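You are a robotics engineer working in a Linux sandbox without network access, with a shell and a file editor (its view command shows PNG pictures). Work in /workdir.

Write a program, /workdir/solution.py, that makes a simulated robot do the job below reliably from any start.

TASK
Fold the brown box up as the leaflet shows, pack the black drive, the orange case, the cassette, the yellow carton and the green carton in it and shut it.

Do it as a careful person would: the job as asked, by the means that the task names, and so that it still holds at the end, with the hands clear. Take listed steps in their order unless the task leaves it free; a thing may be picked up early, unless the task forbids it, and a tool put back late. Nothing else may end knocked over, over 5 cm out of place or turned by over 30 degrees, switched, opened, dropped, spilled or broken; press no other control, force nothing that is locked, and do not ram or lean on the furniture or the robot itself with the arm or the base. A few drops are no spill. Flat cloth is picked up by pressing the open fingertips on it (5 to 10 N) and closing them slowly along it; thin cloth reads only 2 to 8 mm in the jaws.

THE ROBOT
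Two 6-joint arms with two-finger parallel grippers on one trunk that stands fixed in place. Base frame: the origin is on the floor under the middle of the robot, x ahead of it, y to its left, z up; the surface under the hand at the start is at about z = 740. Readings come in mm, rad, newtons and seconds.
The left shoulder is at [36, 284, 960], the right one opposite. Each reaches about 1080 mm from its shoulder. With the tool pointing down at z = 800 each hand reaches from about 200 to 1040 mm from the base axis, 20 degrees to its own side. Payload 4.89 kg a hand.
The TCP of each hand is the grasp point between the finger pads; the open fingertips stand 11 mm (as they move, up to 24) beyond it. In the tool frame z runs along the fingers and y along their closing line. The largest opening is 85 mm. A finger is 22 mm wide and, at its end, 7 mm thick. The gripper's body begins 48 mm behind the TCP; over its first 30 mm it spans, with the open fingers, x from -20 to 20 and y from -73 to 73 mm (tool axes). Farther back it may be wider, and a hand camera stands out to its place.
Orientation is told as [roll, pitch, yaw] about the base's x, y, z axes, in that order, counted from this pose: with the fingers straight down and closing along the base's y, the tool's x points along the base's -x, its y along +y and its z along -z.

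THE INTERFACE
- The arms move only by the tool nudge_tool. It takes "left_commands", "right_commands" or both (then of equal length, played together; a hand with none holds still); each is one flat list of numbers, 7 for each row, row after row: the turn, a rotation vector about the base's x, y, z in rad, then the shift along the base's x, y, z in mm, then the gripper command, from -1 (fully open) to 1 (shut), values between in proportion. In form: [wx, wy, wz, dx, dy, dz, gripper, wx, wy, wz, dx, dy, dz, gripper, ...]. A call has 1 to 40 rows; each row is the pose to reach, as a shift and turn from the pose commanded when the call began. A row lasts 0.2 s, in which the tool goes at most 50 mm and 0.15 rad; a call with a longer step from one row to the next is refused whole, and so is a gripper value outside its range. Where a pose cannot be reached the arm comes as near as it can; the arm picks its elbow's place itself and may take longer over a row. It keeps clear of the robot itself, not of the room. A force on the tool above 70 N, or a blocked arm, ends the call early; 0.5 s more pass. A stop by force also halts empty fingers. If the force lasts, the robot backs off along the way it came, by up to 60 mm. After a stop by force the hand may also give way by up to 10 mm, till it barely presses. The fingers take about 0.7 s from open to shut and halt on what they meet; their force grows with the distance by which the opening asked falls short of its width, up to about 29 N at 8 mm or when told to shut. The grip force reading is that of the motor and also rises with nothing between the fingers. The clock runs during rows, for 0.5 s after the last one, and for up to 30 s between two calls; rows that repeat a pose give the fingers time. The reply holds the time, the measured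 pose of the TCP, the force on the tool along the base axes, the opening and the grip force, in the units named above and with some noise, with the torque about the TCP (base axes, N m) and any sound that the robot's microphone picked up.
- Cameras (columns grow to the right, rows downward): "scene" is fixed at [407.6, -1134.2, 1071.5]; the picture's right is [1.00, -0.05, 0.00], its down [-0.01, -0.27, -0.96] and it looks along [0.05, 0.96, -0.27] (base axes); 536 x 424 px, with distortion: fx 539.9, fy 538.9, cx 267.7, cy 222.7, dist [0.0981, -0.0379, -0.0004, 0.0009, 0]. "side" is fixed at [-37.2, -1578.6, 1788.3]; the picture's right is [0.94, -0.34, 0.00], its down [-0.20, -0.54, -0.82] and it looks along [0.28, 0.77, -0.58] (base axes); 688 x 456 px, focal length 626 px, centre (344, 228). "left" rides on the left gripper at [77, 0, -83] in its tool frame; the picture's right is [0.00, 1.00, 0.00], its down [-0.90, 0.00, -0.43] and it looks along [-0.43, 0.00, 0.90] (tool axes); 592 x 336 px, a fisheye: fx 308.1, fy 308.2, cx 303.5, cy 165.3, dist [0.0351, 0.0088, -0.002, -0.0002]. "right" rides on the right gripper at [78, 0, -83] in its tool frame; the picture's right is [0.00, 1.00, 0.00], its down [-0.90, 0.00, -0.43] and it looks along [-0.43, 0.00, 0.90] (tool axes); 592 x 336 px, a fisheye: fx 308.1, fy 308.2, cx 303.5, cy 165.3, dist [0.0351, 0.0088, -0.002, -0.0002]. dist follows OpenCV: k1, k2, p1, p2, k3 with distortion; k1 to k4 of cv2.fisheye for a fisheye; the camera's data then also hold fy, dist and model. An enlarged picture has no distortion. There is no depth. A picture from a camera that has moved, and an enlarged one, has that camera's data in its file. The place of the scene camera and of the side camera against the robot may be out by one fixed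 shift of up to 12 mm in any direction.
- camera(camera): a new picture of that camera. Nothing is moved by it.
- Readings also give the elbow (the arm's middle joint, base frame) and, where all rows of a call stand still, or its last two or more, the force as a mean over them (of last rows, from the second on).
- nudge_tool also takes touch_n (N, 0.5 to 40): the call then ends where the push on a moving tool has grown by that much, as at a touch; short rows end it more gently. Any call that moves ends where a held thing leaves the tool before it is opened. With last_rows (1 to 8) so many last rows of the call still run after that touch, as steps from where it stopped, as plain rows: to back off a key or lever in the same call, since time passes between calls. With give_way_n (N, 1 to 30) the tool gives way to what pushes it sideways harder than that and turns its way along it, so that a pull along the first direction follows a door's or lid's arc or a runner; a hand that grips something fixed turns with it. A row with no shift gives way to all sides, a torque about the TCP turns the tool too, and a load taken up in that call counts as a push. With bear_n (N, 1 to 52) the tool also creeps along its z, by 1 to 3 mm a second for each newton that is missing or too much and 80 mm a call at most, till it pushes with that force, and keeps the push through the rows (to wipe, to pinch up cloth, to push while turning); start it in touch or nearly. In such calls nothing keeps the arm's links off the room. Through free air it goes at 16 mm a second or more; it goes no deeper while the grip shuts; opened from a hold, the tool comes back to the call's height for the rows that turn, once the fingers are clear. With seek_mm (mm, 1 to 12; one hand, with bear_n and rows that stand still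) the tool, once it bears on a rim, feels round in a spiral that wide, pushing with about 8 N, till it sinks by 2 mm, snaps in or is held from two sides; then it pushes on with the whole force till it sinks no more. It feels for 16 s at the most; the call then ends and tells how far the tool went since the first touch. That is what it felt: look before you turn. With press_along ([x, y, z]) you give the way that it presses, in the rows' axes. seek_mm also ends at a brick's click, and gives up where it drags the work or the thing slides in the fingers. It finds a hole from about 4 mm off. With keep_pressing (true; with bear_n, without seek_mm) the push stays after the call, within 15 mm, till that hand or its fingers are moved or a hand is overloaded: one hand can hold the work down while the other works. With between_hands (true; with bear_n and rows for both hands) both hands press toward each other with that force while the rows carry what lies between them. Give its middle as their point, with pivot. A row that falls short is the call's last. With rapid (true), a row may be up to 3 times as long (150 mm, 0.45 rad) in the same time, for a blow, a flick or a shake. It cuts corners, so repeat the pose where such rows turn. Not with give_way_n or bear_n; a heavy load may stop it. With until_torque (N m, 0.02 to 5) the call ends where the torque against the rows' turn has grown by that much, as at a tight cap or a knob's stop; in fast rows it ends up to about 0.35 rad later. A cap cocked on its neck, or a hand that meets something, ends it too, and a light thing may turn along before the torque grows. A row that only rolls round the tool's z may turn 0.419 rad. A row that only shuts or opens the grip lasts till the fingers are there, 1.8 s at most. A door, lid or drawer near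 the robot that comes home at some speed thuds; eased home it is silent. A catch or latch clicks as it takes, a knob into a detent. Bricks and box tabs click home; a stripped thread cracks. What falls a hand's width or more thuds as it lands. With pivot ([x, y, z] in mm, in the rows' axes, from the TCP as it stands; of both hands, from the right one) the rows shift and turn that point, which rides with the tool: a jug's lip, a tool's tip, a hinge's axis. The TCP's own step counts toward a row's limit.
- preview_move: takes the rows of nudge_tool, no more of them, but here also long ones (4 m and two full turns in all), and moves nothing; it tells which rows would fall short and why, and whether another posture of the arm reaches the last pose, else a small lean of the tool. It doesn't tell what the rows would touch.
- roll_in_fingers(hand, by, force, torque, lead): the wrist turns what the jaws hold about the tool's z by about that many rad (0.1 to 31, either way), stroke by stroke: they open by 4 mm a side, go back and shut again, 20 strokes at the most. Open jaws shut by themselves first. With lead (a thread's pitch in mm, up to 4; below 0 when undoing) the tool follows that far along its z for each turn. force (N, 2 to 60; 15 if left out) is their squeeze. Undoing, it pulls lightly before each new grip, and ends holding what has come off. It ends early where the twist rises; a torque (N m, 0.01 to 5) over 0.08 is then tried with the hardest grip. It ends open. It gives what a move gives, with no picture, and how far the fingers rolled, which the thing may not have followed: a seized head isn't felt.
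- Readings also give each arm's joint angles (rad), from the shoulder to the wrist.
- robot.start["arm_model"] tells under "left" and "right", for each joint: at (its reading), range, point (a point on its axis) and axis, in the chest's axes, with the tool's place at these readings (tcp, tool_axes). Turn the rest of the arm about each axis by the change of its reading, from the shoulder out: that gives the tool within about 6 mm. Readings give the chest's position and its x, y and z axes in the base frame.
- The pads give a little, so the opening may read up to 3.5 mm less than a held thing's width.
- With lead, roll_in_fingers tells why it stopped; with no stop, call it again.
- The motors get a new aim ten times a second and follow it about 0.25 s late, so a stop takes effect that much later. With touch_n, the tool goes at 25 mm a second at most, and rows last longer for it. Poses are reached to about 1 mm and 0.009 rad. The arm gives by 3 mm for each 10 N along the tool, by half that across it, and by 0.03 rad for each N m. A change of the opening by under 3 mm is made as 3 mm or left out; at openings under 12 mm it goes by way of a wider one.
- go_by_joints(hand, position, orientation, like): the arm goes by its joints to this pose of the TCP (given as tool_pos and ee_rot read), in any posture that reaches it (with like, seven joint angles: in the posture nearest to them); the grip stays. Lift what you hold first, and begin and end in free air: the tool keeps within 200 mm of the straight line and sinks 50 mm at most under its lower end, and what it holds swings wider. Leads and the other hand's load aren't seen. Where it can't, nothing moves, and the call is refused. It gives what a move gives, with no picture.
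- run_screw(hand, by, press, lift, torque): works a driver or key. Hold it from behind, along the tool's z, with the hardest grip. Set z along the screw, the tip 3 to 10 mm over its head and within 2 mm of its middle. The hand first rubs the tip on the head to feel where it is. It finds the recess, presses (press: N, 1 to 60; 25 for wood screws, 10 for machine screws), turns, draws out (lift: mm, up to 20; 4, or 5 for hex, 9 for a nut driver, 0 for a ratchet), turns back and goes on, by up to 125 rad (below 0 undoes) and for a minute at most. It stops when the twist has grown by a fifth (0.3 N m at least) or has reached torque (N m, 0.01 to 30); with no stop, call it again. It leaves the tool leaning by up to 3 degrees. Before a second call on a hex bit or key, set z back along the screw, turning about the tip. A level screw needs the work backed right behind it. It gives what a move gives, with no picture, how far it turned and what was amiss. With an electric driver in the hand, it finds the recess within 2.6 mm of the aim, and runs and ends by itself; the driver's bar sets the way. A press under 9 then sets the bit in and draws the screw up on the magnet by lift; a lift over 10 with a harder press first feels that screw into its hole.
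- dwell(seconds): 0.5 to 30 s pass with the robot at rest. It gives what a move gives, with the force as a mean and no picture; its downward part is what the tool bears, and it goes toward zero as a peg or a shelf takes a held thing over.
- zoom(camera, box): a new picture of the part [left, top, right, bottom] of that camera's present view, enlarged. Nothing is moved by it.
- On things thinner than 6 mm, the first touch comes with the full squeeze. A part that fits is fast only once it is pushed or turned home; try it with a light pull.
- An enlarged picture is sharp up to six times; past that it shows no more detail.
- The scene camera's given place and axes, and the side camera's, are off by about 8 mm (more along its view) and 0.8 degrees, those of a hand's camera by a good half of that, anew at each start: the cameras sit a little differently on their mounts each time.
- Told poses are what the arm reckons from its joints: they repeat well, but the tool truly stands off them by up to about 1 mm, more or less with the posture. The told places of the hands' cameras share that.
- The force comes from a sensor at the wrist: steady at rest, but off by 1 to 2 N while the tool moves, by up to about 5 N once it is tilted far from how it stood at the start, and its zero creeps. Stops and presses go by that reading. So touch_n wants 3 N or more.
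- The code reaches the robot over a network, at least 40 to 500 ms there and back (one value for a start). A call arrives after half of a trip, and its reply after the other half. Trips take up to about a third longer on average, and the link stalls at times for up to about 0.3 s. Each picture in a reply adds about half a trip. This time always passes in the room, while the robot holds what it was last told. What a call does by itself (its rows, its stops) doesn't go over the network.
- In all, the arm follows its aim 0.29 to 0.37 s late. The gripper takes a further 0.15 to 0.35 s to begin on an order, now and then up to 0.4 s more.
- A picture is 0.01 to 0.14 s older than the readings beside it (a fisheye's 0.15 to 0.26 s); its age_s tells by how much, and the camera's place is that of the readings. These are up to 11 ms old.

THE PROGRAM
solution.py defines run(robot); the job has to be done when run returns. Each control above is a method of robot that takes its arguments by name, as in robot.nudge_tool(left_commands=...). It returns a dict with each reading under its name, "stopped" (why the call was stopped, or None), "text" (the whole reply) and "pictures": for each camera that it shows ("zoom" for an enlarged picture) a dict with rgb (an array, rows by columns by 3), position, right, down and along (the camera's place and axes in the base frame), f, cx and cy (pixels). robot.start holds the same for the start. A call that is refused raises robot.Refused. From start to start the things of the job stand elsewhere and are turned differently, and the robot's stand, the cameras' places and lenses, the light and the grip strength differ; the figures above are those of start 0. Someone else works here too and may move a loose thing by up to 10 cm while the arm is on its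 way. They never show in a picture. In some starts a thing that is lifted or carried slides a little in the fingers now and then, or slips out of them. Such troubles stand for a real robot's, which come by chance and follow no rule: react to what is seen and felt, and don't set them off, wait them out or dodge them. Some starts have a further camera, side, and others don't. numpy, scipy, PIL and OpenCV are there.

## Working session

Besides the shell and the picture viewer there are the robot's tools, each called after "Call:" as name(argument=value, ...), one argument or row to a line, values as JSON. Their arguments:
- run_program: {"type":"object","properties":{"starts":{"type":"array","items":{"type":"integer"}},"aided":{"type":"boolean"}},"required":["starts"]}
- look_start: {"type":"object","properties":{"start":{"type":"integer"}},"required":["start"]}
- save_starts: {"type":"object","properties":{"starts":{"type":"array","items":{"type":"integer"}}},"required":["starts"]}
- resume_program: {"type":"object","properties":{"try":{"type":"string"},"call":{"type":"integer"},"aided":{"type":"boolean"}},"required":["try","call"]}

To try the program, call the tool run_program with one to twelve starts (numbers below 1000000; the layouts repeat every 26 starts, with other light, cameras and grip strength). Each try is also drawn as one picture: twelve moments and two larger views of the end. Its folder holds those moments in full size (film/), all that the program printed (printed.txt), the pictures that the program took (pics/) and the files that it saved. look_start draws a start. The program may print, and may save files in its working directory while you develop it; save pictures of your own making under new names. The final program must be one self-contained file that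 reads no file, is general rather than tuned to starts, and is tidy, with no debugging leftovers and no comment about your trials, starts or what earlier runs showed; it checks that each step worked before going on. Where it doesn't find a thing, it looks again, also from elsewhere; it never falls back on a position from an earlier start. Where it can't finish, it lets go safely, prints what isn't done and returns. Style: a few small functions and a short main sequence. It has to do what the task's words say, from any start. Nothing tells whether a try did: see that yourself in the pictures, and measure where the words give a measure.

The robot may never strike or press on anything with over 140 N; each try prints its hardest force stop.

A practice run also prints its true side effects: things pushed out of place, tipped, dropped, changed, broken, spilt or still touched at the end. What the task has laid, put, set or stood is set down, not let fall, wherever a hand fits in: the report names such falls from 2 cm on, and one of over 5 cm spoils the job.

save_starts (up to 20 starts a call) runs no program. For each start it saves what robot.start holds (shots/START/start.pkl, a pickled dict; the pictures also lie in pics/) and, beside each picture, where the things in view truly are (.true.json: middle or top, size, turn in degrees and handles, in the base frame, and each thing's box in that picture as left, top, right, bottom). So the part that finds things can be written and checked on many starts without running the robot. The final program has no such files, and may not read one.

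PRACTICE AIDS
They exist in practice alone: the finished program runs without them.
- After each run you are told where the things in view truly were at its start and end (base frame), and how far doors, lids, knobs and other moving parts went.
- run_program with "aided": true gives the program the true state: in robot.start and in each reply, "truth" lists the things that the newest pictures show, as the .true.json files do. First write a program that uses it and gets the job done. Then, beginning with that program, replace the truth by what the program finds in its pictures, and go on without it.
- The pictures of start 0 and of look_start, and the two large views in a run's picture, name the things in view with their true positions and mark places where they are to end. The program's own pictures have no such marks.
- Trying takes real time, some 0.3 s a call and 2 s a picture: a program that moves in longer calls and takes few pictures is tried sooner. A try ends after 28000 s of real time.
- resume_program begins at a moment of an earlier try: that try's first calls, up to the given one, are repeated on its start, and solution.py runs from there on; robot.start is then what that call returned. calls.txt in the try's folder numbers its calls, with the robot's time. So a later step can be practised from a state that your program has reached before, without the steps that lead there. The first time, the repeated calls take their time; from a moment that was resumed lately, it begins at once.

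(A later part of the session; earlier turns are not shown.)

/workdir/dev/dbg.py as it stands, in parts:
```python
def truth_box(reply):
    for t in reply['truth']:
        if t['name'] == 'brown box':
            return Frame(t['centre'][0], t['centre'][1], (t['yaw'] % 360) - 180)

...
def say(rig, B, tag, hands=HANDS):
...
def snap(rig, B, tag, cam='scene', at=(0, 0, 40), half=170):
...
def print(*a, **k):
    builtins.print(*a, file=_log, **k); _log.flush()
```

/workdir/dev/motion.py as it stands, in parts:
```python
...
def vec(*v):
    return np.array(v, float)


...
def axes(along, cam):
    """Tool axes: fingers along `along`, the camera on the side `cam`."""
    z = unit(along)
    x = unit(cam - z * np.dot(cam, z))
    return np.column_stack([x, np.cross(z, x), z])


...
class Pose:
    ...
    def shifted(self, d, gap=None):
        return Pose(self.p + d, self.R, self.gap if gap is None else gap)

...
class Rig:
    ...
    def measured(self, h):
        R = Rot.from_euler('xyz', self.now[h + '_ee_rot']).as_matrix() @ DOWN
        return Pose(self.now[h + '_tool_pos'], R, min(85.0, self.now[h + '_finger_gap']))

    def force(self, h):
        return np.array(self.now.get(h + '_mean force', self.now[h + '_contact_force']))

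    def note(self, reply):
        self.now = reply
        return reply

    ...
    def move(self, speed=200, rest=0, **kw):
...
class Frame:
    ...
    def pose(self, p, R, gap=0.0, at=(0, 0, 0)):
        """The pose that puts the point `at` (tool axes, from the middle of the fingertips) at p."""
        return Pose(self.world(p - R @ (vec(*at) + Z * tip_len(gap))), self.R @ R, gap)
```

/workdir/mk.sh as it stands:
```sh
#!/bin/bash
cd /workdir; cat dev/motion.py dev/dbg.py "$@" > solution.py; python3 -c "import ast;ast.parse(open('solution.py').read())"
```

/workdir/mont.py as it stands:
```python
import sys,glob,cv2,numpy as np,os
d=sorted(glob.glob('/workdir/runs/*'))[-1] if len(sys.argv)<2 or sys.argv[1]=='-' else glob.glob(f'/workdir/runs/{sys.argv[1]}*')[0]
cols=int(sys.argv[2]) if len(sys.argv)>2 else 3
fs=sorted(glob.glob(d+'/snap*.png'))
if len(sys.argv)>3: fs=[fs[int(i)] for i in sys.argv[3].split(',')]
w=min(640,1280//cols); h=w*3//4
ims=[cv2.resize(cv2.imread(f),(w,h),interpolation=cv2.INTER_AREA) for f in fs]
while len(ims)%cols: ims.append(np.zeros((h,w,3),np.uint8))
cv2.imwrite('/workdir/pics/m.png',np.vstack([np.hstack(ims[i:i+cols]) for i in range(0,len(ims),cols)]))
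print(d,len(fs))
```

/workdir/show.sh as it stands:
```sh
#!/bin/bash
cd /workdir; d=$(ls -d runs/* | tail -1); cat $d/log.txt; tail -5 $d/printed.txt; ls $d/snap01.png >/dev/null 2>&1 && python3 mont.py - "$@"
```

View /workdir/pics/a.png

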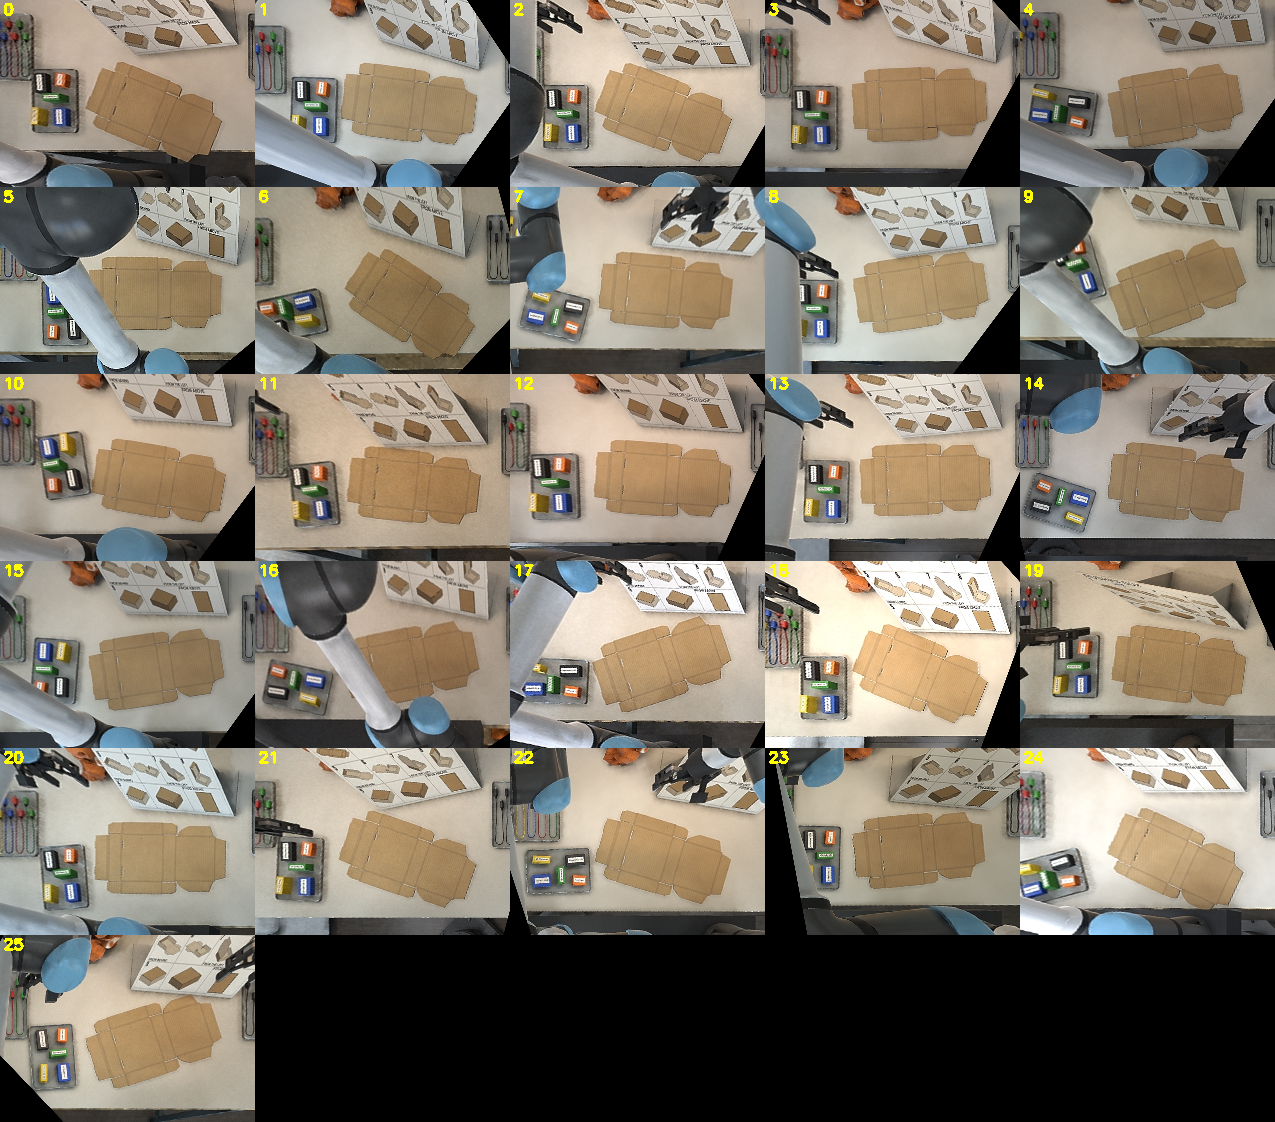

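```bash
cd /workdir
cat > dev/fold.py <<'E'

T = 1.4


class Crease:
    """A fold line through o; the panel points along `out` when flat and folds towards `up`."""

    def __init__(self, o, out, up):
        self.o, self.out, self.up = vec(*o), out, up
        self.axis = np.cross(out, up)

    def along(self, deg):
        return self.out * np.cos(np.radians(deg)) + self.up * np.sin(np.radians(deg))

    def at(self, deg, r, off=0.0):
        return self.o + r * self.along(deg) + off * self.along(deg - 90)


def own(h):
    return Y if h == 'left' else -Y


def leaning(h, deg):
    return axes(-Z * np.cos(np.radians(deg)) - own(h) * np.sin(np.radians(deg)), own(h))


def hold(rig, B, h, x, y, lean=20, force=35):
    R = leaning(h, lean)
    rig.move(**{h: [B.pose(vec(x, y, 130), R, at=(11, 0, 0)), B.pose(vec(x, y, 7), R, at=(11, 0, 0))]})
    rig.move(**{h: [rig.aim[h]]}, bear_n=force, press_along=[0, 0, -1], keep_pressing=True, rest=6)


def lift_off(rig, h, by=40):
    rig.move(**{h: [rig.aim[h].shifted(Z * by)]})
    rig.aim[h] = rig.measured(h).shifted(0, rig.aim[h].gap)


def pad(B, c, cam, p, lean, gap):
    """Pose with the tip of the outer finger's pad at p, its face towards the crease."""
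    R = axes(-c.along(90 - lean), cam)
    return B.pose(p, R, gap, at=(0, np.sign(R[:, 1] @ c.out) * gap / 2, 0))


def prise(rig, B, h, c, width, cam, to, push=14):
    P = lambda r, z: pad(B, c, cam, c.o * vec(1, 1, 0) + r * c.out + z * Z, 3, 85)
    rig.move(**{h: [P(width + 5, 130), P(width + 5, 2.5)]})
    rig.move(**{h: [P(width + 5, -2.5)]}, touch_n=4, speed=3); say(rig, B, 'touch', [h])
    rig.move(**{h: [rig.aim[h].shifted(Z * 0.2)]}, bear_n=push, press_along=(B.R @ -c.out).tolist(), rest=12); say(rig, B, 'push')
    start, r = rig.aim[h], width - 0.28 * push
    rig.move(**{h: [start.shifted(B.R @ (c.at(a, r) - c.at(0, r))) for a in np.linspace(0, to, 15)[1:]]}, speed=35); say(rig, B, 'arc')
    rig.move(**{h: [rig.aim[h].shifted(B.R @ (c.at(to - 30, width + 12) - c.at(to, r)))]}, speed=60)
    rig.aim[h] = rig.measured(h).shifted(0, 85); say(rig, B, 'off')


def push_over(rig, B, h, c, width, cam, frm, to, lean=15, gap=40):
    down = -c.along(90 - lean)
    def P(a, off=T):
        p = c.at(a, width, off) + 9 * down if a < 90 - lean else c.at(a, width - 9, off)
        return pad(B, c, cam, p, lean, gap)
    rig.move(**{h: [P(frm - 14).shifted(B.R @ c.out * 6 + Z * 15), P(frm - 14).shifted(B.R @ c.out * 6)]}, speed=100)
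    rig.move(**{h: [P(a) for a in np.linspace(frm - 10, to, 16)]}, speed=50, rest=1); say(rig, B, 'over')
    rig.move(**{h: [P(a) for a in np.linspace(to, to - 40, 5)]}, speed=60); say(rig, B, 'back')
    rig.move(**{h: [rig.aim[h].shifted(Z * 70)]})


def ear_in(rig, B, h, c, to):
    R = leaning(h, 0)
    def P(a, clear=0.0):
        n = c.along(a - 90)
        return B.pose(c.at(a, 40, T + clear + 11 * abs(n[0]) + 11 * abs(n[1])), R)
    rig.move(**{h: [P(0, 14).shifted(Z * 90), P(0, 14)]})
    rig.move(**{h: [P(a) for a in np.linspace(0, to, 13)]}, speed=70, rest=1); say(rig, B, 'ear')
    rig.move(**{h: [P(a) for a in np.linspace(to, 75, 4)] + [P(75).shifted(Z * 70)]}, speed=100); say(rig, B, 'off')
E
cat > dev/e2.py <<'E'
def run(robot):
    rig = Rig(robot); B = truth_box(robot.start)
    rig.move(right=[B.pose(vec(0,-150,220), leaning('right',0),85)], left=[B.pose(vec(0,100,220), leaning('left',20))])
    hold(rig,B,'left',0,45)
    snap(rig,B,'hold',half=140)
    for s in (-1,1):
        B = truth_box(rig.now)
        c = Crease((96.5*s,-40,T), s*X, Z)
        prise(rig,B,'right',c,51,-Y,70)
        B = truth_box(rig.now)
        push_over(rig,B,'right',c,51,-Y,43,118)
        snap(rig,B,'side',half=140)
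    lift_off(rig,'left'); rig.move(left=[B.pose(vec(0,150,150), leaning('left',0))])
    B = truth_box(rig.now)
    hold(rig,B,'right',0,-45)
    for s in (-1,1):
        B = truth_box(rig.now)
        ear_in(rig,B,'left',Crease((96.5*s,83,30),Y,-s*X),118)
        snap(rig,B,'ear',half=140)
E
./mk.sh dev/fold.py dev/e2.py
```

```text
(no output)
```

Call:
run_program(
  starts=[7],
  aided=true,
)

```text
start 7: the program ran to its end; ended at 87 s after 36 calls; force stops 0; side effects: rushes box is still touched; picture: runs/010_start7/film.png
truly, at the start (base frame, mm): brown box middle [567.0, -146.0, 741.0], turned 175.0 degrees; black drive middle [492.0, 161.0, 752.0], turned 169.0 degrees; brown box inside top [567.0, -147.0, 743.0], turned 175.0 degrees; orange case middle [409.0, 170.0, 752.0], turned 161.0 degrees; cassette middle [451.0, 314.0, 752.0], turned 168.0 degrees; yellow carton middle [531.0, 294.0, 757.0], turned 162.0 degrees; green carton middle [449.0, 236.0, 757.0], turned -102.0 degrees; brown box left side middle [689.0, -156.0, 741.0], turned to 0.0 degrees (shut 90.0, open 0.0); brown box left front ear middle [699.0, -44.0, 741.0], turned to -0.0 degrees (shut 90.0, open 0.0); brown box front wall middle [577.0, -34.0, 741.0], turned to -0.0 degrees (shut 90.0, open 0.0); brown box wall top middle [580.0, -5.0, 741.0], turned to -0.0 degrees (shut 90.0, open 0.0); brown box inner wall middle [582.0, 23.0, 741.0], turned to -0.0 degrees (shut 90.0, open 0.0); rushes tray middle [470.0, 237.0, 745.0], turned 166.0 degrees; brown box left back ear middle [679.0, -268.0, 741.0], turned to 0.0 degrees (shut 90.0, open 0.0); brown box back wall middle [558.0, -257.0, 741.0], turned to -0.0 degrees (shut 90.0, open 0.0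); brown box right side middle [446.0, -135.0, 741.0], turned to 0.0 degrees (shut 90.0, open 0.0)
truly, at the end (base frame, mm): brown box middle [575.0, -148.0, 741.0], turned 173.0 degrees; black drive middle [492.0, 161.0, 752.0], turned 169.0 degrees; brown box inside top [574.0, -150.0, 743.0], turned 173.0 degrees; orange case middle [409.0, 170.0, 752.0], turned 161.0 degrees; cassette middle [451.0, 314.0, 752.0], turned 168.0 degrees; yellow carton middle [531.0, 294.0, 757.0], turned 162.0 degrees; green carton middle [449.0, 236.0, 757.0], turned -102.0 degrees; brown box back wall middle [562.0, -260.0, 742.0], turned to 0.3 degrees (shut 90.0, open 0.0); brown box left front ear middle [694.0, -49.0, 765.0], turned to 0.2 degrees (shut 90.0, open 0.0); brown box left side middle [682.0, -161.0, 765.0], turned to 64.4 degrees (shut 90.0, open 0.0); brown box right side middle [467.0, -136.0, 764.0], turned to 61.6 degrees (shut 90.0, open 0.0); brown box left back ear middle [669.0, -272.0, 764.0], turned to -0.3 degrees (shut 90.0, open 0.0); brown box right back ear middle [454.0, -247.0, 764.0], turned to 0.0 degrees (shut 90.0, open 0.0); brown box front wall middle [588.0, -37.0, 741.0], turned to -0.0 degrees (shut 90.0, open 0.0); brown box wall top middle [591.0, -8.0, 742.0], turned to -0.0 degrees (shut 90.0, open 0.0); brown box inner wall middle [594.0, 20.0, 742.0], turned to 0.4 degrees (shut 90.0, open 0.0)
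truly, parts that move: brown box left side turns from 90 (shut) to 0 (open) degrees: 0 at the start, 0 to 114.6 on the way, 64.4 at the end; brown box left front ear turns from 90 (shut) to 0 (open) degrees: -0 at the start, -0.1 to 0.2 on the way, 0.2 at the end; brown box front wall turns from 90 (shut) to 0 (open) degrees: -0 at the start, -0 to 0.4 on the way, -0 at the end; brown box wall top turns from 90 (shut) to 0 (open) degrees: -0 at the start, -0 to 0.1 on the way, -0 at the end; brown box inner wall turns from 90 (shut) to 0 (open) degrees: -0 at the start, -0 to 0.4 on the way, 0.4 at the end; brown box left back ear turns from 90 (shut) to 0 (open) degrees: 0 at the start, -0.3 to 0 on the way, -0.3 at the end; brown box back wall turns from 90 (shut) to 0 (open) degrees: -0 at the start, -0 to 0.3 on the way, 0.3 at the end; brown box right side turns from 90 (shut) to 0 (open) degrees: 0 at the start, 0 to 115.2 on the way, 61.6 at the end
```

```bash
cd /workdir; ./show.sh
```

```text
  snap hold fw=0 wt=-0 iw=-0 rs=0 ls=0 rfe=0 lfe=0 bw=0 rbe=0 | box [568.0, -146.0, 741.0] 175.0 tilt 0
touch t=14.3 R tip[-110.4, -40.4, 1.9] F[-0.3, 0.1, 0.1] g85.0  STOP 9 (right hand): the force on the tool changed by as much as 
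push t=17.9 L tip[2.0, 34.3, 5.9] F[-3.4, 2.0, 33.7] g0.0 R tip[-101.5, -40.8, 0.9] F[-10.8, -3.1, 2.3] g85.0 
arc t=21.7 L tip[2.6, 34.4, 6.0] F[0.7, 1.3, 34.2] g0.0 R tip[-67.7, -40.9, 48.6] F[-8.7, -3.9, 9.4] g85.0 rs=69
off t=23.2 L tip[2.7, 34.4, 6.0] F[0.8, 1.4, 34.3] g0.0 R tip[-97.0, -39.9, 41.9] F[0.5, 0.2, -0.2] g85.0 rs=32
over t=29.6 L tip[-0.7, 33.9, 6.0] F[0.5, 1.1, 34.6] g0.0 R tip[-59.7, -40.4, 45.3] F[-3.6, 0.2, 2.4] g40.0 rs=115
back t=32.4 L tip[-0.7, 33.9, 6.0] F[0.5, 1.1, 34.9] g0.0 R tip[-87.8, -40.0, 47.2] F[-1.4, -0.7, 0.2] g39.6 rs=79
  snap side fw=0 wt=-0 rs=59 rfe=0 iw=-0 ls=0 rbe=0 lfe=0 bw=0 | box [572.0, -146.0, 741.0] 176.0 tilt 0
touch t=39.9 R tip[110.8, -40.2, 1.1] F[0.5, -0.1, 3.1] g85.0 rs=59
push t=43.5 L tip[-1.4, 33.8, 6.0] F[-0.9, 1.2, 35.3] g0.0 R tip[102.2, -40.8, 1.7] F[10.5, -0.3, 0.9] g85.0 ls=1 rs=59
arc t=47.2 L tip[-1.6, 33.8, 6.2] F[-1.9, 1.3, 34.9] g0.0 R tip[69.6, -40.3, 48.0] F[6.8, -2.2, 6.6] g85.0 ls=69 rs=59
off t=48.7 L tip[-1.6, 33.8, 6.2] F[-2.0, 0.9, 35.3] g0.0 R tip[98.1, -39.7, 41.0] F[-0.2, -0.0, 0.0] g85.0 ls=33 rs=59
over t=54.6 L tip[-0.2, 33.9, 6.2] F[-1.7, 1.1, 35.2] g0.0 R tip[59.2, -40.7, 45.1] F[3.4, -1.5, 3.3] g40.0 ls=115 rs=59
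back t=56.5 L tip[-0.2, 33.9, 6.2] F[-2.2, 0.9, 35.6] g0.0 R tip[87.5, -40.3, 47.2] F[0.5, 0.5, -0.9] g40.0 ls=78 rs=59
  snap side fw=0 wt=-0 rs=59 ls=59 rfe=0 iw=-0 lfe=0 lbe=0 bw=0 | box [570.0, -146.0, 741.0] 175.0 tilt 0
ear t=73.3 L tip[-53.9, 78.1, 31.0] F[0.3, 0.3, -0.4] g0.0 R tip[3.4, -37.2, 4.8] F[0.0, -6.0, 36.7] g0.0 rs=62 ls=59
off t=76.7 L tip[-62.0, 107.0, 100.8] F[-0.1, 0.1, 0.1] g0.0 R tip[3.4, -37.1, 4.8] F[0.4, -6.0, 36.6] g0.0 rs=62 ls=59
  snap ear bw=0 rfe=0 rs=62 ls=59 rbe=0 lbe=0 fw=0 wt=0 iw=0 | box [575.0, -149.0, 741.0] 173.0 tilt 0
ear t=83.7 L tip[54.4, 78.1, 30.7] F[0.4, 0.5, -0.6] g0.0 R tip[-0.7, -34.5, 4.8] F[1.5, -3.8, 34.1] g0.0 ls=64 rs=62
off t=86.2 L tip[62.4, 106.8, 101.0] F[0.5, 0.4, -0.3] g0.0 R tip[-0.7, -34.4, 4.8] F[1.7, -3.9, 33.8] g0.0 ls=64 rs=62
  snap ear bw=0 lfe=0 ls=64 rs=62 lbe=-0 rbe=0 fw=-0 wt=-0 iw=0 | box [575.0, -148.0, 741.0] 173.0 tilt 0
/workdir/runs/010_start7 5
```

View /workdir/pics/m.png

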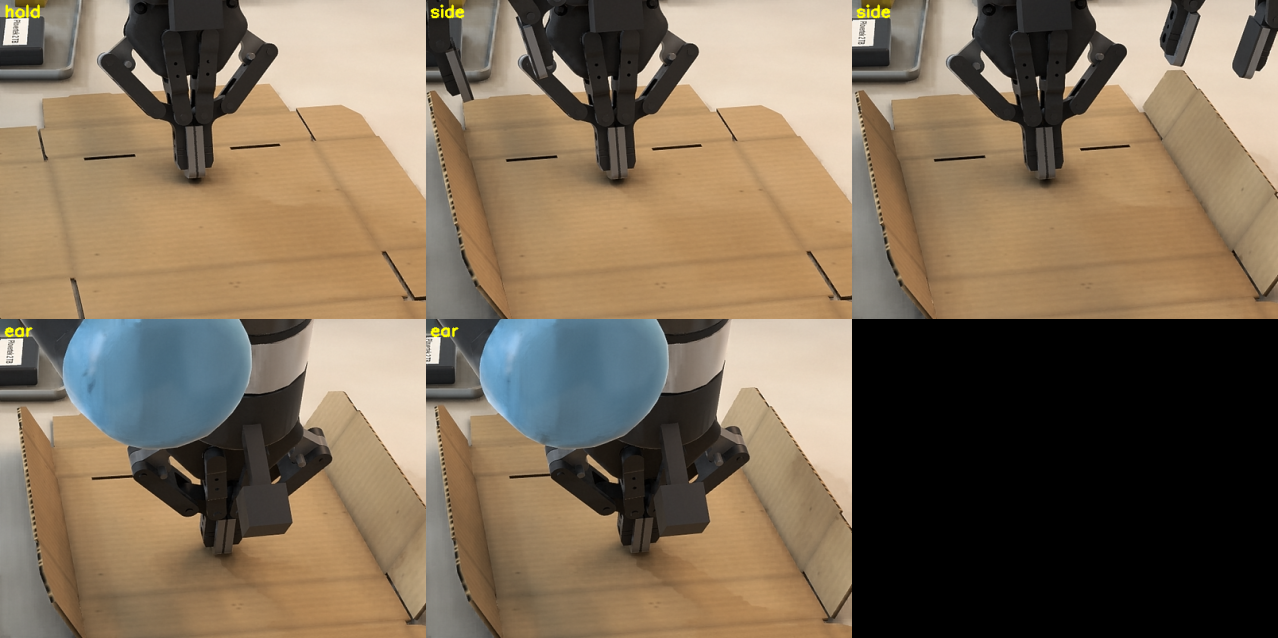

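```bash
cd /workdir; cat runs/010_start7/calls.txt | head -16 | tr '\n' ';'; cat > dev/e3.py <<'E'
def run(robot):
    rig = Rig(robot); B = truth_box(robot.start)
    say(rig,B,'start')
    c = Crease((-96.5,-40,T), -X, Z)
    P = lambda a: pad(B, c, -Y, c.at(a, 42, T), 15, 40)
    rig.aim['right'] = P(118)
    robot.dwell(seconds=15)
    rig.move(right=[P(a) for a in np.linspace(118,50,8)], speed=80); say(rig,B,'after 15s',['right'])
    lean = lambda a: float(np.interp(a,[100,170],[15,0]))
    P = lambda a: pad(B, c, -Y, c.at(a, 42, T), lean(a), 40)
    for to in (140,160,172):
        rig.move(right=[P(a) for a in np.linspace(60,to,12)], speed=70, rest=2); say(rig,B,f'to {to}',['right'])
        rig.move(right=[P(a) for a in np.linspace(to,60,12)], speed=100); say(rig,B,'back',['right'])
E
./mk.sh dev/fold.py dev/e3.py
```

```text
1 3.4 s nudge_tool;2 5.7 s nudge_tool;3 8.0 s nudge_tool;4 8.4 s zoom;5 11.4 s nudge_tool;6 14.3 s nudge_tool;7 17.9 s nudge_tool;8 21.7 s nudge_tool;9 23.2 s nudge_tool;10 25.3 s nudge_tool;11 29.6 s nudge_tool;12 32.4 s nudge_tool;13 33.8 s nudge_tool;14 34.1 s zoom;15 37.2 s nudge_tool;16 39.9 s nudge_tool;
```

Call:
resume_program(
  try="runs/010_start7",
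  call=11,
  aided=true,
)

```text
start 7: the program ran to its end; ended at 70 s after 8 calls; force stops 0; side effects: rushes box is still touched; picture: runs/011_start7/film.png
truly, at the start (base frame, mm): brown box middle [567.0, -146.0, 741.0], turned 175.0 degrees; black drive middle [492.0, 161.0, 752.0], turned 169.0 degrees; brown box inside top [567.0, -147.0, 743.0], turned 175.0 degrees; orange case middle [409.0, 170.0, 752.0], turned 161.0 degrees; cassette middle [451.0, 314.0, 752.0], turned 168.0 degrees; yellow carton middle [531.0, 294.0, 757.0], turned 162.0 degrees; green carton middle [449.0, 236.0, 757.0], turned -102.0 degrees; brown box left side middle [689.0, -156.0, 741.0], turned to 0.0 degrees (shut 90.0, open 0.0); brown box left front ear middle [699.0, -44.0, 741.0], turned to -0.0 degrees (shut 90.0, open 0.0); brown box front wall middle [577.0, -34.0, 741.0], turned to -0.0 degrees (shut 90.0, open 0.0); brown box wall top middle [580.0, -5.0, 741.0], turned to -0.0 degrees (shut 90.0, open 0.0); brown box inner wall middle [582.0, 23.0, 741.0], turned to -0.0 degrees (shut 90.0, open 0.0); rushes tray middle [470.0, 237.0, 745.0], turned 166.0 degrees; brown box left back ear middle [679.0, -268.0, 741.0], turned to 0.0 degrees (shut 90.0, open 0.0); brown box back wall middle [558.0, -257.0, 741.0], turned to -0.0 degrees (shut 90.0, open 0.0); brown box right side middle [446.0, -135.0, 741.0], turned to 0.0 degrees (shut 90.0, open 0.0)
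truly, at the end (base frame, mm): brown box middle [572.0, -146.0, 741.0], turned 176.0 degrees; black drive middle [492.0, 161.0, 752.0], turned 169.0 degrees; brown box inside top [572.0, -148.0, 743.0], turned 176.0 degrees; orange case middle [409.0, 170.0, 752.0], turned 161.0 degrees; cassette middle [451.0, 314.0, 752.0], turned 168.0 degrees; yellow carton middle [531.0, 294.0, 757.0], turned 162.0 degrees; green carton middle [449.0, 236.0, 757.0], turned -102.0 degrees; brown box right side middle [475.0, -139.0, 767.0], turned to 89.0 degrees (shut 90.0, open 0.0); brown box front wall middle [580.0, -34.0, 742.0], turned to 0.0 degrees (shut 90.0, open 0.0); brown box right back ear middle [450.0, -243.0, 767.0], turned to -37.3 degrees (shut 90.0, open 0.0); brown box wall top middle [582.0, -5.0, 742.0], turned to -0.0 degrees (shut 90.0, open 0.0); brown box inner wall middle [585.0, 23.0, 742.0], turned to -0.0 degrees (shut 90.0, open 0.0); brown box right front ear middle [465.0, -31.0, 767.0], turned to -37.3 degrees (shut 90.0, open 0.0); brown box left side middle [694.0, -155.0, 742.0], turned to 0.1 degrees (shut 90.0, open 0.0); brown box back wall middle [563.0, -258.0, 742.0], turned to 0.1 degrees (shut 90.0, open 0.0); brown box left front ear middle [702.0, -43.0, 742.0], turned to 0.0 degrees (shut 90.0, open 0.0)
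truly, parts that move: brown box left side turns from 90 (shut) to 0 (open) degrees: 0 at the start, 0 to 0.1 on the way, 0.1 at the end; brown box left front ear turns from 90 (shut) to 0 (open) degrees: -0 at the start, -0 to -0 on the way, 0 at the end; brown box front wall turns from 90 (shut) to 0 (open) degrees: -0 at the start, -0 to -0 on the way, 0 at the end; brown box wall top turns from 90 (shut) to 0 (open) degrees: -0 at the start, -0 to -0 on the way, -0 at the end; brown box inner wall turns from 90 (shut) to 0 (open) degrees: -0 at the start, -0 to -0 on the way, -0 at the end; brown box left back ear turns from 90 (shut) to 0 (open) degrees: 0 at the start, 0 to 0 on the way, 0 at the end; brown box back wall turns from 90 (shut) to 0 (open) degrees: -0 at the start, -0 to 0.1 on the way, 0.1 at the end; brown box right side turns from 90 (shut) to 0 (open) degrees: 0 at the start, 0 to 160.5 on the way, 89 at the end
```

```bash
cd /workdir; ./show.sh
```

```text
start t=29.6 L tip[-0.5, 33.9, 6.0] F[0.5, 1.1, 34.6] g0.0 R tip[-59.8, -40.3, 45.0] F[-3.6, 0.2, 2.4] g40.0 rs=115
after 15s t=48.0 R tip[-105.3, -40.5, 38.3] F[-0.4, -0.1, 0.2] g39.6 rs=68
to 140 t=51.8 R tip[-46.4, -40.6, 33.4] F[-4.8, -1.3, 3.2] g40.5 rs=136 rbe=-2 rfe=-2
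back t=55.1 R tip[-99.6, -40.2, 42.8] F[-0.3, -0.3, 0.5] g39.6 rs=75 rbe=-1 rfe=-1
to 160 t=58.8 R tip[-40.1, -40.2, 23.9] F[-10.7, -1.3, 17.6] g41.2 rs=148 rbe=-30 rfe=-30
back t=62.2 R tip[-99.4, -40.6, 42.6] F[-0.5, 0.1, 0.3] g39.6 rs=82 rbe=-17 rfe=-17
to 172 t=66.1 R tip[-36.2, -40.0, 14.9] F[-7.6, -1.9, 20.4] g40.7 rs=160 rbe=-76 rfe=-76
back t=69.4 R tip[-100.2, -40.3, 42.6] F[-0.6, -0.0, 0.1] g39.6 rs=89 rbe=-37 rfe=-37
```

```bash
cd /workdir; cat > dev/e3.py <<'E'
def fine(rig, name):
    return [t['now'] for t in rig.now['truth'] if t['name']=='brown box '+name]
def run(robot):
    rig = Rig(robot); B = truth_box(robot.start)
    c = Crease((-96.5,-40,T), -X, Z)
    P = lambda a: pad(B, c, -Y, c.at(a, 42, T), 15, 40)
    rig.aim['right'] = P(118)
    first = 118
    for w in (0,5,10,25):
        rig.move(right=[P(a) for a in np.linspace(first,134,5)], speed=150, rest=2); say(rig,B,f'to',['right'])
        if w: rig.note(robot.dwell(seconds=w)); say(rig,B,f'wait {w}',['right'])
        rig.move(right=[P(a) for a in np.linspace(134,62,5)], speed=150); print('   rest', fine(rig,'right side'))
        first = 62
    rig.note(robot.dwell(seconds=6)); print('   rest', fine(rig,'right side'))
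E
./mk.sh dev/fold.py dev/e3.py
```

```text
(no output)
```

Call:
resume_program(
  try="runs/010_start7",
  call=11,
  aided=true,
)

```text
start 7: the program ran to its end; ended at 96 s after 12 calls; force stops 0; side effects: rushes box is still touched; picture: runs/012_start7/film.png
truly, at the start (base frame, mm): brown box middle [567.0, -146.0, 741.0], turned 175.0 degrees; black drive middle [492.0, 161.0, 752.0], turned 169.0 degrees; brown box inside top [567.0, -147.0, 743.0], turned 175.0 degrees; orange case middle [409.0, 170.0, 752.0], turned 161.0 degrees; cassette middle [451.0, 314.0, 752.0], turned 168.0 degrees; yellow carton middle [531.0, 294.0, 757.0], turned 162.0 degrees; green carton middle [449.0, 236.0, 757.0], turned -102.0 degrees; brown box left side middle [689.0, -156.0, 741.0], turned to 0.0 degrees (shut 90.0, open 0.0); brown box left front ear middle [699.0, -44.0, 741.0], turned to -0.0 degrees (shut 90.0, open 0.0); brown box front wall middle [577.0, -34.0, 741.0], turned to -0.0 degrees (shut 90.0, open 0.0); brown box wall top middle [580.0, -5.0, 741.0], turned to -0.0 degrees (shut 90.0, open 0.0); brown box inner wall middle [582.0, 23.0, 741.0], turned to -0.0 degrees (shut 90.0, open 0.0); rushes tray middle [470.0, 237.0, 745.0], turned 166.0 degrees; brown box left back ear middle [679.0, -268.0, 741.0], turned to 0.0 degrees (shut 90.0, open 0.0); brown box back wall middle [558.0, -257.0, 741.0], turned to -0.0 degrees (shut 90.0, open 0.0); brown box right side middle [446.0, -135.0, 741.0], turned to 0.0 degrees (shut 90.0, open 0.0)
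truly, at the end (base frame, mm): brown box middle [572.0, -146.0, 741.0], turned 176.0 degrees; brown box inside top [572.0, -148.0, 743.0], turned 176.0 degrees; orange case middle [409.0, 170.0, 752.0], turned 161.0 degrees; cassette middle [451.0, 314.0, 752.0], turned 168.0 degrees; yellow carton middle [531.0, 294.0, 757.0], turned 162.0 degrees; green carton middle [449.0, 236.0, 757.0], turned -102.0 degrees; brown box right side middle [470.0, -138.0, 767.0], turned to 77.8 degrees (shut 90.0, open 0.0); brown box front wall middle [580.0, -34.0, 742.0], turned to 0.1 degrees (shut 90.0, open 0.0); brown box right back ear middle [462.0, -250.0, 766.0], turned to 0.0 degrees (shut 90.0, open 0.0); brown box wall top middle [582.0, -5.0, 742.0], turned to -0.0 degrees (shut 90.0, open 0.0); brown box right front ear middle [479.0, -26.0, 766.0], turned to 0.0 degrees (shut 90.0, open 0.0); brown box inner wall middle [585.0, 23.0, 742.0], turned to -0.0 degrees (shut 90.0, open 0.0); brown box left side middle [694.0, -155.0, 742.0], turned to 0.1 degrees (shut 90.0, open 0.0); brown box back wall middle [563.0, -258.0, 741.0], turned to 0.0 degrees (shut 90.0, open 0.0); brown box left front ear middle [702.0, -43.0, 742.0], turned to 0.0 degrees (shut 90.0, open 0.0); brown box right lid wing middle [443.0, -360.0, 742.0], turned to 0.0 degrees (shut 90.0, open 0.0)
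truly, parts that move: brown box left side turns from 90 (shut) to 0 (open) degrees: 0 at the start, 0 to 0.1 on the way, 0.1 at the end; brown box left front ear turns from 90 (shut) to 0 (open) degrees: -0 at the start, -0 to -0 on the way, 0 at the end; brown box front wall turns from 90 (shut) to 0 (open) degrees: -0 at the start, -0 to 0.1 on the way, 0.1 at the end; brown box wall top turns from 90 (shut) to 0 (open) degrees: -0 at the start, -0 to -0 on the way, -0 at the end; brown box inner wall turns from 90 (shut) to 0 (open) degrees: -0 at the start, -0 to -0 on the way, -0 at the end; brown box left back ear turns from 90 (shut) to 0 (open) degrees: 0 at the start, 0 to 0 on the way, 0 at the end; brown box back wall turns from 90 (shut) to 0 (open) degrees: -0 at the start, -0 to -0 on the way, 0 at the end; brown box right side turns from 90 (shut) to 0 (open) degrees: 0 at the start, 0 to 131.5 on the way, 77.8 at the end
```

```bash
cd /workdir; ./show.sh
```

```text
to t=32.0 R tip[-49.8, -40.6, 39.4] F[-3.1, -1.5, 2.9] g40.0 rs=130
   rest [68.9]
to t=36.2 R tip[-49.9, -40.2, 38.5] F[-4.0, -0.3, 1.4] g40.0 rs=131
wait 5 t=42.0 R tip[-49.8, -40.2, 38.4] F[-4.0, -0.4, 1.7] g40.0 rs=132
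   rest [77.3]
to t=46.5 R tip[-50.1, -40.3, 38.5] F[-2.4, -1.0, 2.3] g40.0 rs=131
wait 10 t=57.3 R tip[-50.2, -40.3, 38.5] F[-2.1, -1.0, 2.4] g39.6 rs=131
   rest [77.7]
to t=61.6 R tip[-49.9, -40.3, 38.5] F[-3.9, 0.1, 1.1] g40.0 rs=131
wait 25 t=87.4 R tip[-49.8, -40.4, 38.5] F[-4.0, -0.0, 1.1] g40.0 rs=131
   rest [77.8]
   rest [77.8]
```

```bash
cd /workdir
python3 - <<'E'
s=open('/workdir/dev/fold.py').read()
s=s[:s.index('def ear_in')]
s=s.replace("""speed=50, rest=1); say(rig, B, 'over')
""","""speed=70, rest=24); say(rig, B, 'over')
""").replace("np.linspace(to, to - 40, 5)]}, speed=60)","np.linspace(to, 70, 6)]}, speed=120)")
s+='''

def ear_in(rig, B, h, side, squeeze):
    """Sweep an ear inwards, then squeeze it towards its side wall to set the crease."""
    R, end = leaning(h, 0), own(h)[1]
    P = lambda u, y, z, gap: B.pose(vec(side * u, end * y, z), R, gap)
    rig.move(**{h: [P(136, 124, 110, 0), P(136, 124, 22, 0)]})
    rig.move(**{h: [P(100, 124, 22, 0), P(80, 118, 22, 0), P(66, 109, 22, 0)]}, speed=70); say(rig, B, 'swept', [h])
    rig.move(**{h: [P(94, 109, 22, 56)]}, speed=40, rest=1); say(rig, B, 'opened', [h])
    rig.move(**{h: [P(94, 56, 22, 56)]}, speed=70); say(rig, B, 'pushed', [h])
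    rig.move(**{h: [P(103 - squeeze / 2, 56, 22, squeeze)]}, speed=20, rest=26); say(rig, B, 'squeezed', [h])
    rig.move(**{h: [P(90, 60, 24, 56), P(90, 70, 100, 56)]}, speed=100); say(rig, B, 'off', [h])
'''
open('/workdir/dev/fold.py','w').write(s)
E
cat > dev/e2.py <<'E'
def run(robot):
    rig = Rig(robot); B = truth_box(robot.start)
    rig.move(right=[B.pose(vec(0,-150,220), leaning('right',0),85)], left=[B.pose(vec(0,100,220), leaning('left',20))])
    hold(rig,B,'left',0,45)
    rig.note(robot.camera(camera='right'))
    for s in (-1,1):
        B = truth_box(rig.now)
        c = Crease((96.5*s,-40,T), s*X, Z)
        prise(rig,B,'right',c,51,-Y,70)
        B = truth_box(rig.now)
        push_over(rig,B,'right',c,51,-Y,35,136)
    lift_off(rig,'left'); rig.move(left=[B.pose(vec(0,150,150), leaning('left',0))], right=[B.pose(vec(0,-45,150), leaning('right',20))])
    B = truth_box(rig.now)
    hold(rig,B,'right',0,-45)
    snap(rig,B,'sides',half=140,cam='side')
    for s in (-1,1):
        B = truth_box(rig.now)
        ear_in(rig,B,'left',s,25)
    rig.move(left=[B.pose(vec(0,190,150), axes(-Z,-X),85)])
    snap(rig,B,'ears',half=140,cam='side')
E
./mk.sh dev/fold.py dev/e2.py
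```

```text
(no output)
```

Call:
run_program(
  starts=[7],
  aided=true,
)

```text
start 7: the program ran to its end; ended at 112 s after 41 calls; force stops 0; side effects: rushes box is still touched; picture: runs/013_start7/film.png
truly, at the start (base frame, mm): brown box middle [567.0, -146.0, 741.0], turned 175.0 degrees; black drive middle [492.0, 161.0, 752.0], turned 169.0 degrees; brown box inside top [567.0, -147.0, 743.0], turned 175.0 degrees; orange case middle [409.0, 170.0, 752.0], turned 161.0 degrees; cassette middle [451.0, 314.0, 752.0], turned 168.0 degrees; yellow carton middle [531.0, 294.0, 757.0], turned 162.0 degrees; green carton middle [449.0, 236.0, 757.0], turned -102.0 degrees; brown box left side middle [689.0, -156.0, 741.0], turned to 0.0 degrees (shut 90.0, open 0.0); brown box left front ear middle [699.0, -44.0, 741.0], turned to -0.0 degrees (shut 90.0, open 0.0); brown box front wall middle [577.0, -34.0, 741.0], turned to -0.0 degrees (shut 90.0, open 0.0); brown box wall top middle [580.0, -5.0, 741.0], turned to -0.0 degrees (shut 90.0, open 0.0); brown box inner wall middle [582.0, 23.0, 741.0], turned to -0.0 degrees (shut 90.0, open 0.0); rushes tray middle [470.0, 237.0, 745.0], turned 166.0 degrees; brown box left back ear middle [679.0, -268.0, 741.0], turned to 0.0 degrees (shut 90.0, open 0.0); brown box back wall middle [558.0, -257.0, 741.0], turned to -0.0 degrees (shut 90.0, open 0.0); brown box right side middle [446.0, -135.0, 741.0], turned to 0.0 degrees (shut 90.0, open 0.0)
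truly, at the end (base frame, mm): brown box middle [571.0, -146.0, 741.0], turned 175.0 degrees; black drive middle [492.0, 161.0, 752.0], turned 169.0 degrees; brown box inside top [571.0, -147.0, 743.0], turned 175.0 degrees; orange case middle [409.0, 170.0, 752.0], turned 161.0 degrees; cassette middle [451.0, 314.0, 752.0], turned 168.0 degrees; yellow carton middle [531.0, 294.0, 757.0], turned 162.0 degrees; green carton middle [449.0, 236.0, 757.0], turned -102.0 degrees; brown box back wall middle [562.0, -258.0, 741.0], turned to 0.2 degrees (shut 90.0, open 0.0); brown box right side middle [467.0, -137.0, 766.0], turned to 71.9 degrees (shut 90.0, open 0.0); brown box left side middle [676.0, -154.0, 766.0], turned to 70.4 degrees (shut 90.0, open 0.0); brown box right back ear middle [458.0, -249.0, 766.0], turned to 0.0 degrees (shut 90.0, open 0.0); brown box left back ear middle [667.0, -265.0, 765.0], turned to 0.0 degrees (shut 90.0, open 0.0); brown box left front ear middle [655.0, -69.0, 775.0], turned to 90.5 degrees (shut 90.0, open 0.0); brown box right front ear middle [502.0, -56.0, 775.0], turned to 89.4 degrees (shut 90.0, open 0.0); brown box front wall middle [580.0, -34.0, 742.0], turned to 0.0 degrees (shut 90.0, open 0.0); brown box inner wall middle [585.0, 23.0, 742.0], turned to -0.0 degrees (shut 90.0, open 0.0)
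truly, parts that move: brown box left side turns from 90 (shut) to 0 (open) degrees: 0 at the start, 0 to 131.1 on the way, 70.4 at the end; brown box left front ear turns from 90 (shut) to 0 (open) degrees: -0 at the start, -0 to 155 on the way, 90.5 at the end; brown box front wall turns from 90 (shut) to 0 (open) degrees: -0 at the start, -0 to 0.1 on the way, 0 at the end; brown box wall top turns from 90 (shut) to 0 (open) degrees: -0 at the start, -0 to -0 on the way, -0 at the end; brown box inner wall turns from 90 (shut) to 0 (open) degrees: -0 at the start, -0 to -0 on the way, -0 at the end; brown box left back ear turns from 90 (shut) to 0 (open) degrees: 0 at the start, 0 to 0 on the way, 0 at the end; brown box back wall turns from 90 (shut) to 0 (open) degrees: -0 at the start, -0 to 0.2 on the way, 0.2 at the end; brown box right side turns from 90 (shut) to 0 (open) degrees: 0 at the start, 0 to 132.3 on the way, 71.9 at the end
```

```bash
cd /workdir; ./show.sh 2; tail -2 $(ls -d runs/* | tail -1)/calls.txt
```

```text
touch t=14.8 R tip[-109.5, -40.5, 2.1] F[-0.4, -0.0, 0.2] g85.0  STOP 9 (right hand): the force on the tool changed by as much as 
push t=18.3 L tip[2.4, 34.5, 5.9] F[-3.1, 2.2, 33.3] g0.0 R tip[-100.7, -41.1, 0.8] F[-11.2, -3.3, 2.5] g85.0 
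arc t=22.0 L tip[3.0, 34.5, 5.9] F[-0.0, 1.3, 34.4] g0.0 R tip[-66.9, -41.0, 48.6] F[-8.4, -2.8, 8.9] g85.0 rs=70
off t=23.6 L tip[2.9, 34.5, 5.9] F[-0.5, 1.4, 34.3] g0.0 R tip[-96.9, -40.2, 42.4] F[0.0, -0.2, 0.0] g85.0 rs=33
over t=34.0 L tip[-0.5, 34.2, 5.9] F[-0.5, 1.0, 34.7] g0.0 R tip[-48.8, -40.3, 37.8] F[-3.4, -1.7, 2.8] g40.0 rs=132
back t=36.2 L tip[-0.5, 34.2, 5.9] F[-0.3, 1.2, 34.6] g0.0 R tip[-93.9, -40.4, 45.2] F[-0.4, -0.2, 0.2] g39.6 rs=76
touch t=43.2 R tip[110.1, -40.0, 1.1] F[0.1, -0.1, 3.0] g85.0 rs=76
push t=46.7 L tip[-1.0, 34.0, 5.8] F[-1.8, 1.0, 35.3] g0.0 R tip[102.8, -40.7, 1.7] F[11.2, -0.1, 0.5] g85.0 ls=1 rs=76
arc t=50.4 L tip[-1.2, 34.0, 5.8] F[-2.3, 1.3, 34.7] g0.0 R tip[69.7, -40.4, 48.3] F[6.6, -2.4, 6.7] g85.0 ls=69 rs=76
off t=52.0 L tip[-1.2, 34.0, 5.8] F[-2.5, 1.0, 35.3] g0.0 R tip[98.8, -40.0, 39.9] F[-0.5, 0.6, -0.3] g85.0 ls=33 rs=76
over t=62.4 L tip[-0.8, 33.9, 5.8] F[-2.1, 1.1, 35.1] g0.0 R tip[48.1, -40.2, 39.1] F[2.0, -0.5, 3.4] g40.0 ls=131 rs=76
back t=64.5 L tip[-0.8, 33.9, 5.8] F[-2.1, 0.6, 35.3] g0.0 R tip[93.1, -40.3, 45.7] F[-0.3, 0.7, 0.1] g40.0 ls=76 rs=76
  snap sides bw=0 rs=76 ls=76 rbe=0 lbe=0 fw=0 wt=-0 iw=-0 lid=-0 | box [570.0, -146.0, 741.0] 175.0 tilt 0
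swept t=79.4 L tip[-66.3, 109.2, 22.9] F[-1.0, 1.2, 0.3] g0.0 rfe=70 rs=89 ls=76
opened t=81.3 L tip[-93.9, 109.2, 22.3] F[0.5, 0.5, -0.4] g55.9 rfe=73 rs=80 ls=76
pushed t=83.0 L tip[-94.5, 56.3, 22.7] F[0.8, 1.4, 0.3] g56.4 rfe=139 rs=76 ls=76
squeezed t=89.6 L tip[-90.6, 55.6, 22.4] F[-0.8, 0.6, -0.3] g25.5 rfe=153 rs=83 ls=76
off t=91.5 L tip[-89.9, 70.4, 101.0] F[0.7, -0.5, -0.8] g56.4 rfe=90 ls=76 rs=72
swept t=96.6 L tip[66.3, 109.3, 22.5] F[0.9, 0.9, 0.3] g0.0 lfe=70 ls=89 rs=72
opened t=98.5 L tip[94.4, 109.1, 22.7] F[0.1, 0.5, -0.9] g56.4 lfe=74 ls=79 rs=72
pushed t=100.2 L tip[94.3, 56.4, 22.4] F[0.1, 0.1, -0.6] g56.4 lfe=139 ls=75 rs=72 rfe=89
squeezed t=106.8 L tip[90.8, 56.0, 23.0] F[0.3, -0.1, 0.8] g23.7 lfe=155 ls=84 rs=72 rfe=89
off t=108.7 L tip[89.9, 70.2, 100.8] F[0.8, -0.7, -0.5] g56.8 lfe=90 rs=72 ls=70 rfe=89
  snap ears bw=0 rs=72 ls=70 rbe=0 lbe=0 lfe=90 rfe=89 fw=0 iw=-0 | box [571.0, -146.0, 741.0] 175.0 tilt 0
/workdir/runs/013_start7 2
40 111.8 s nudge_tool
41 112.1 s zoom
```

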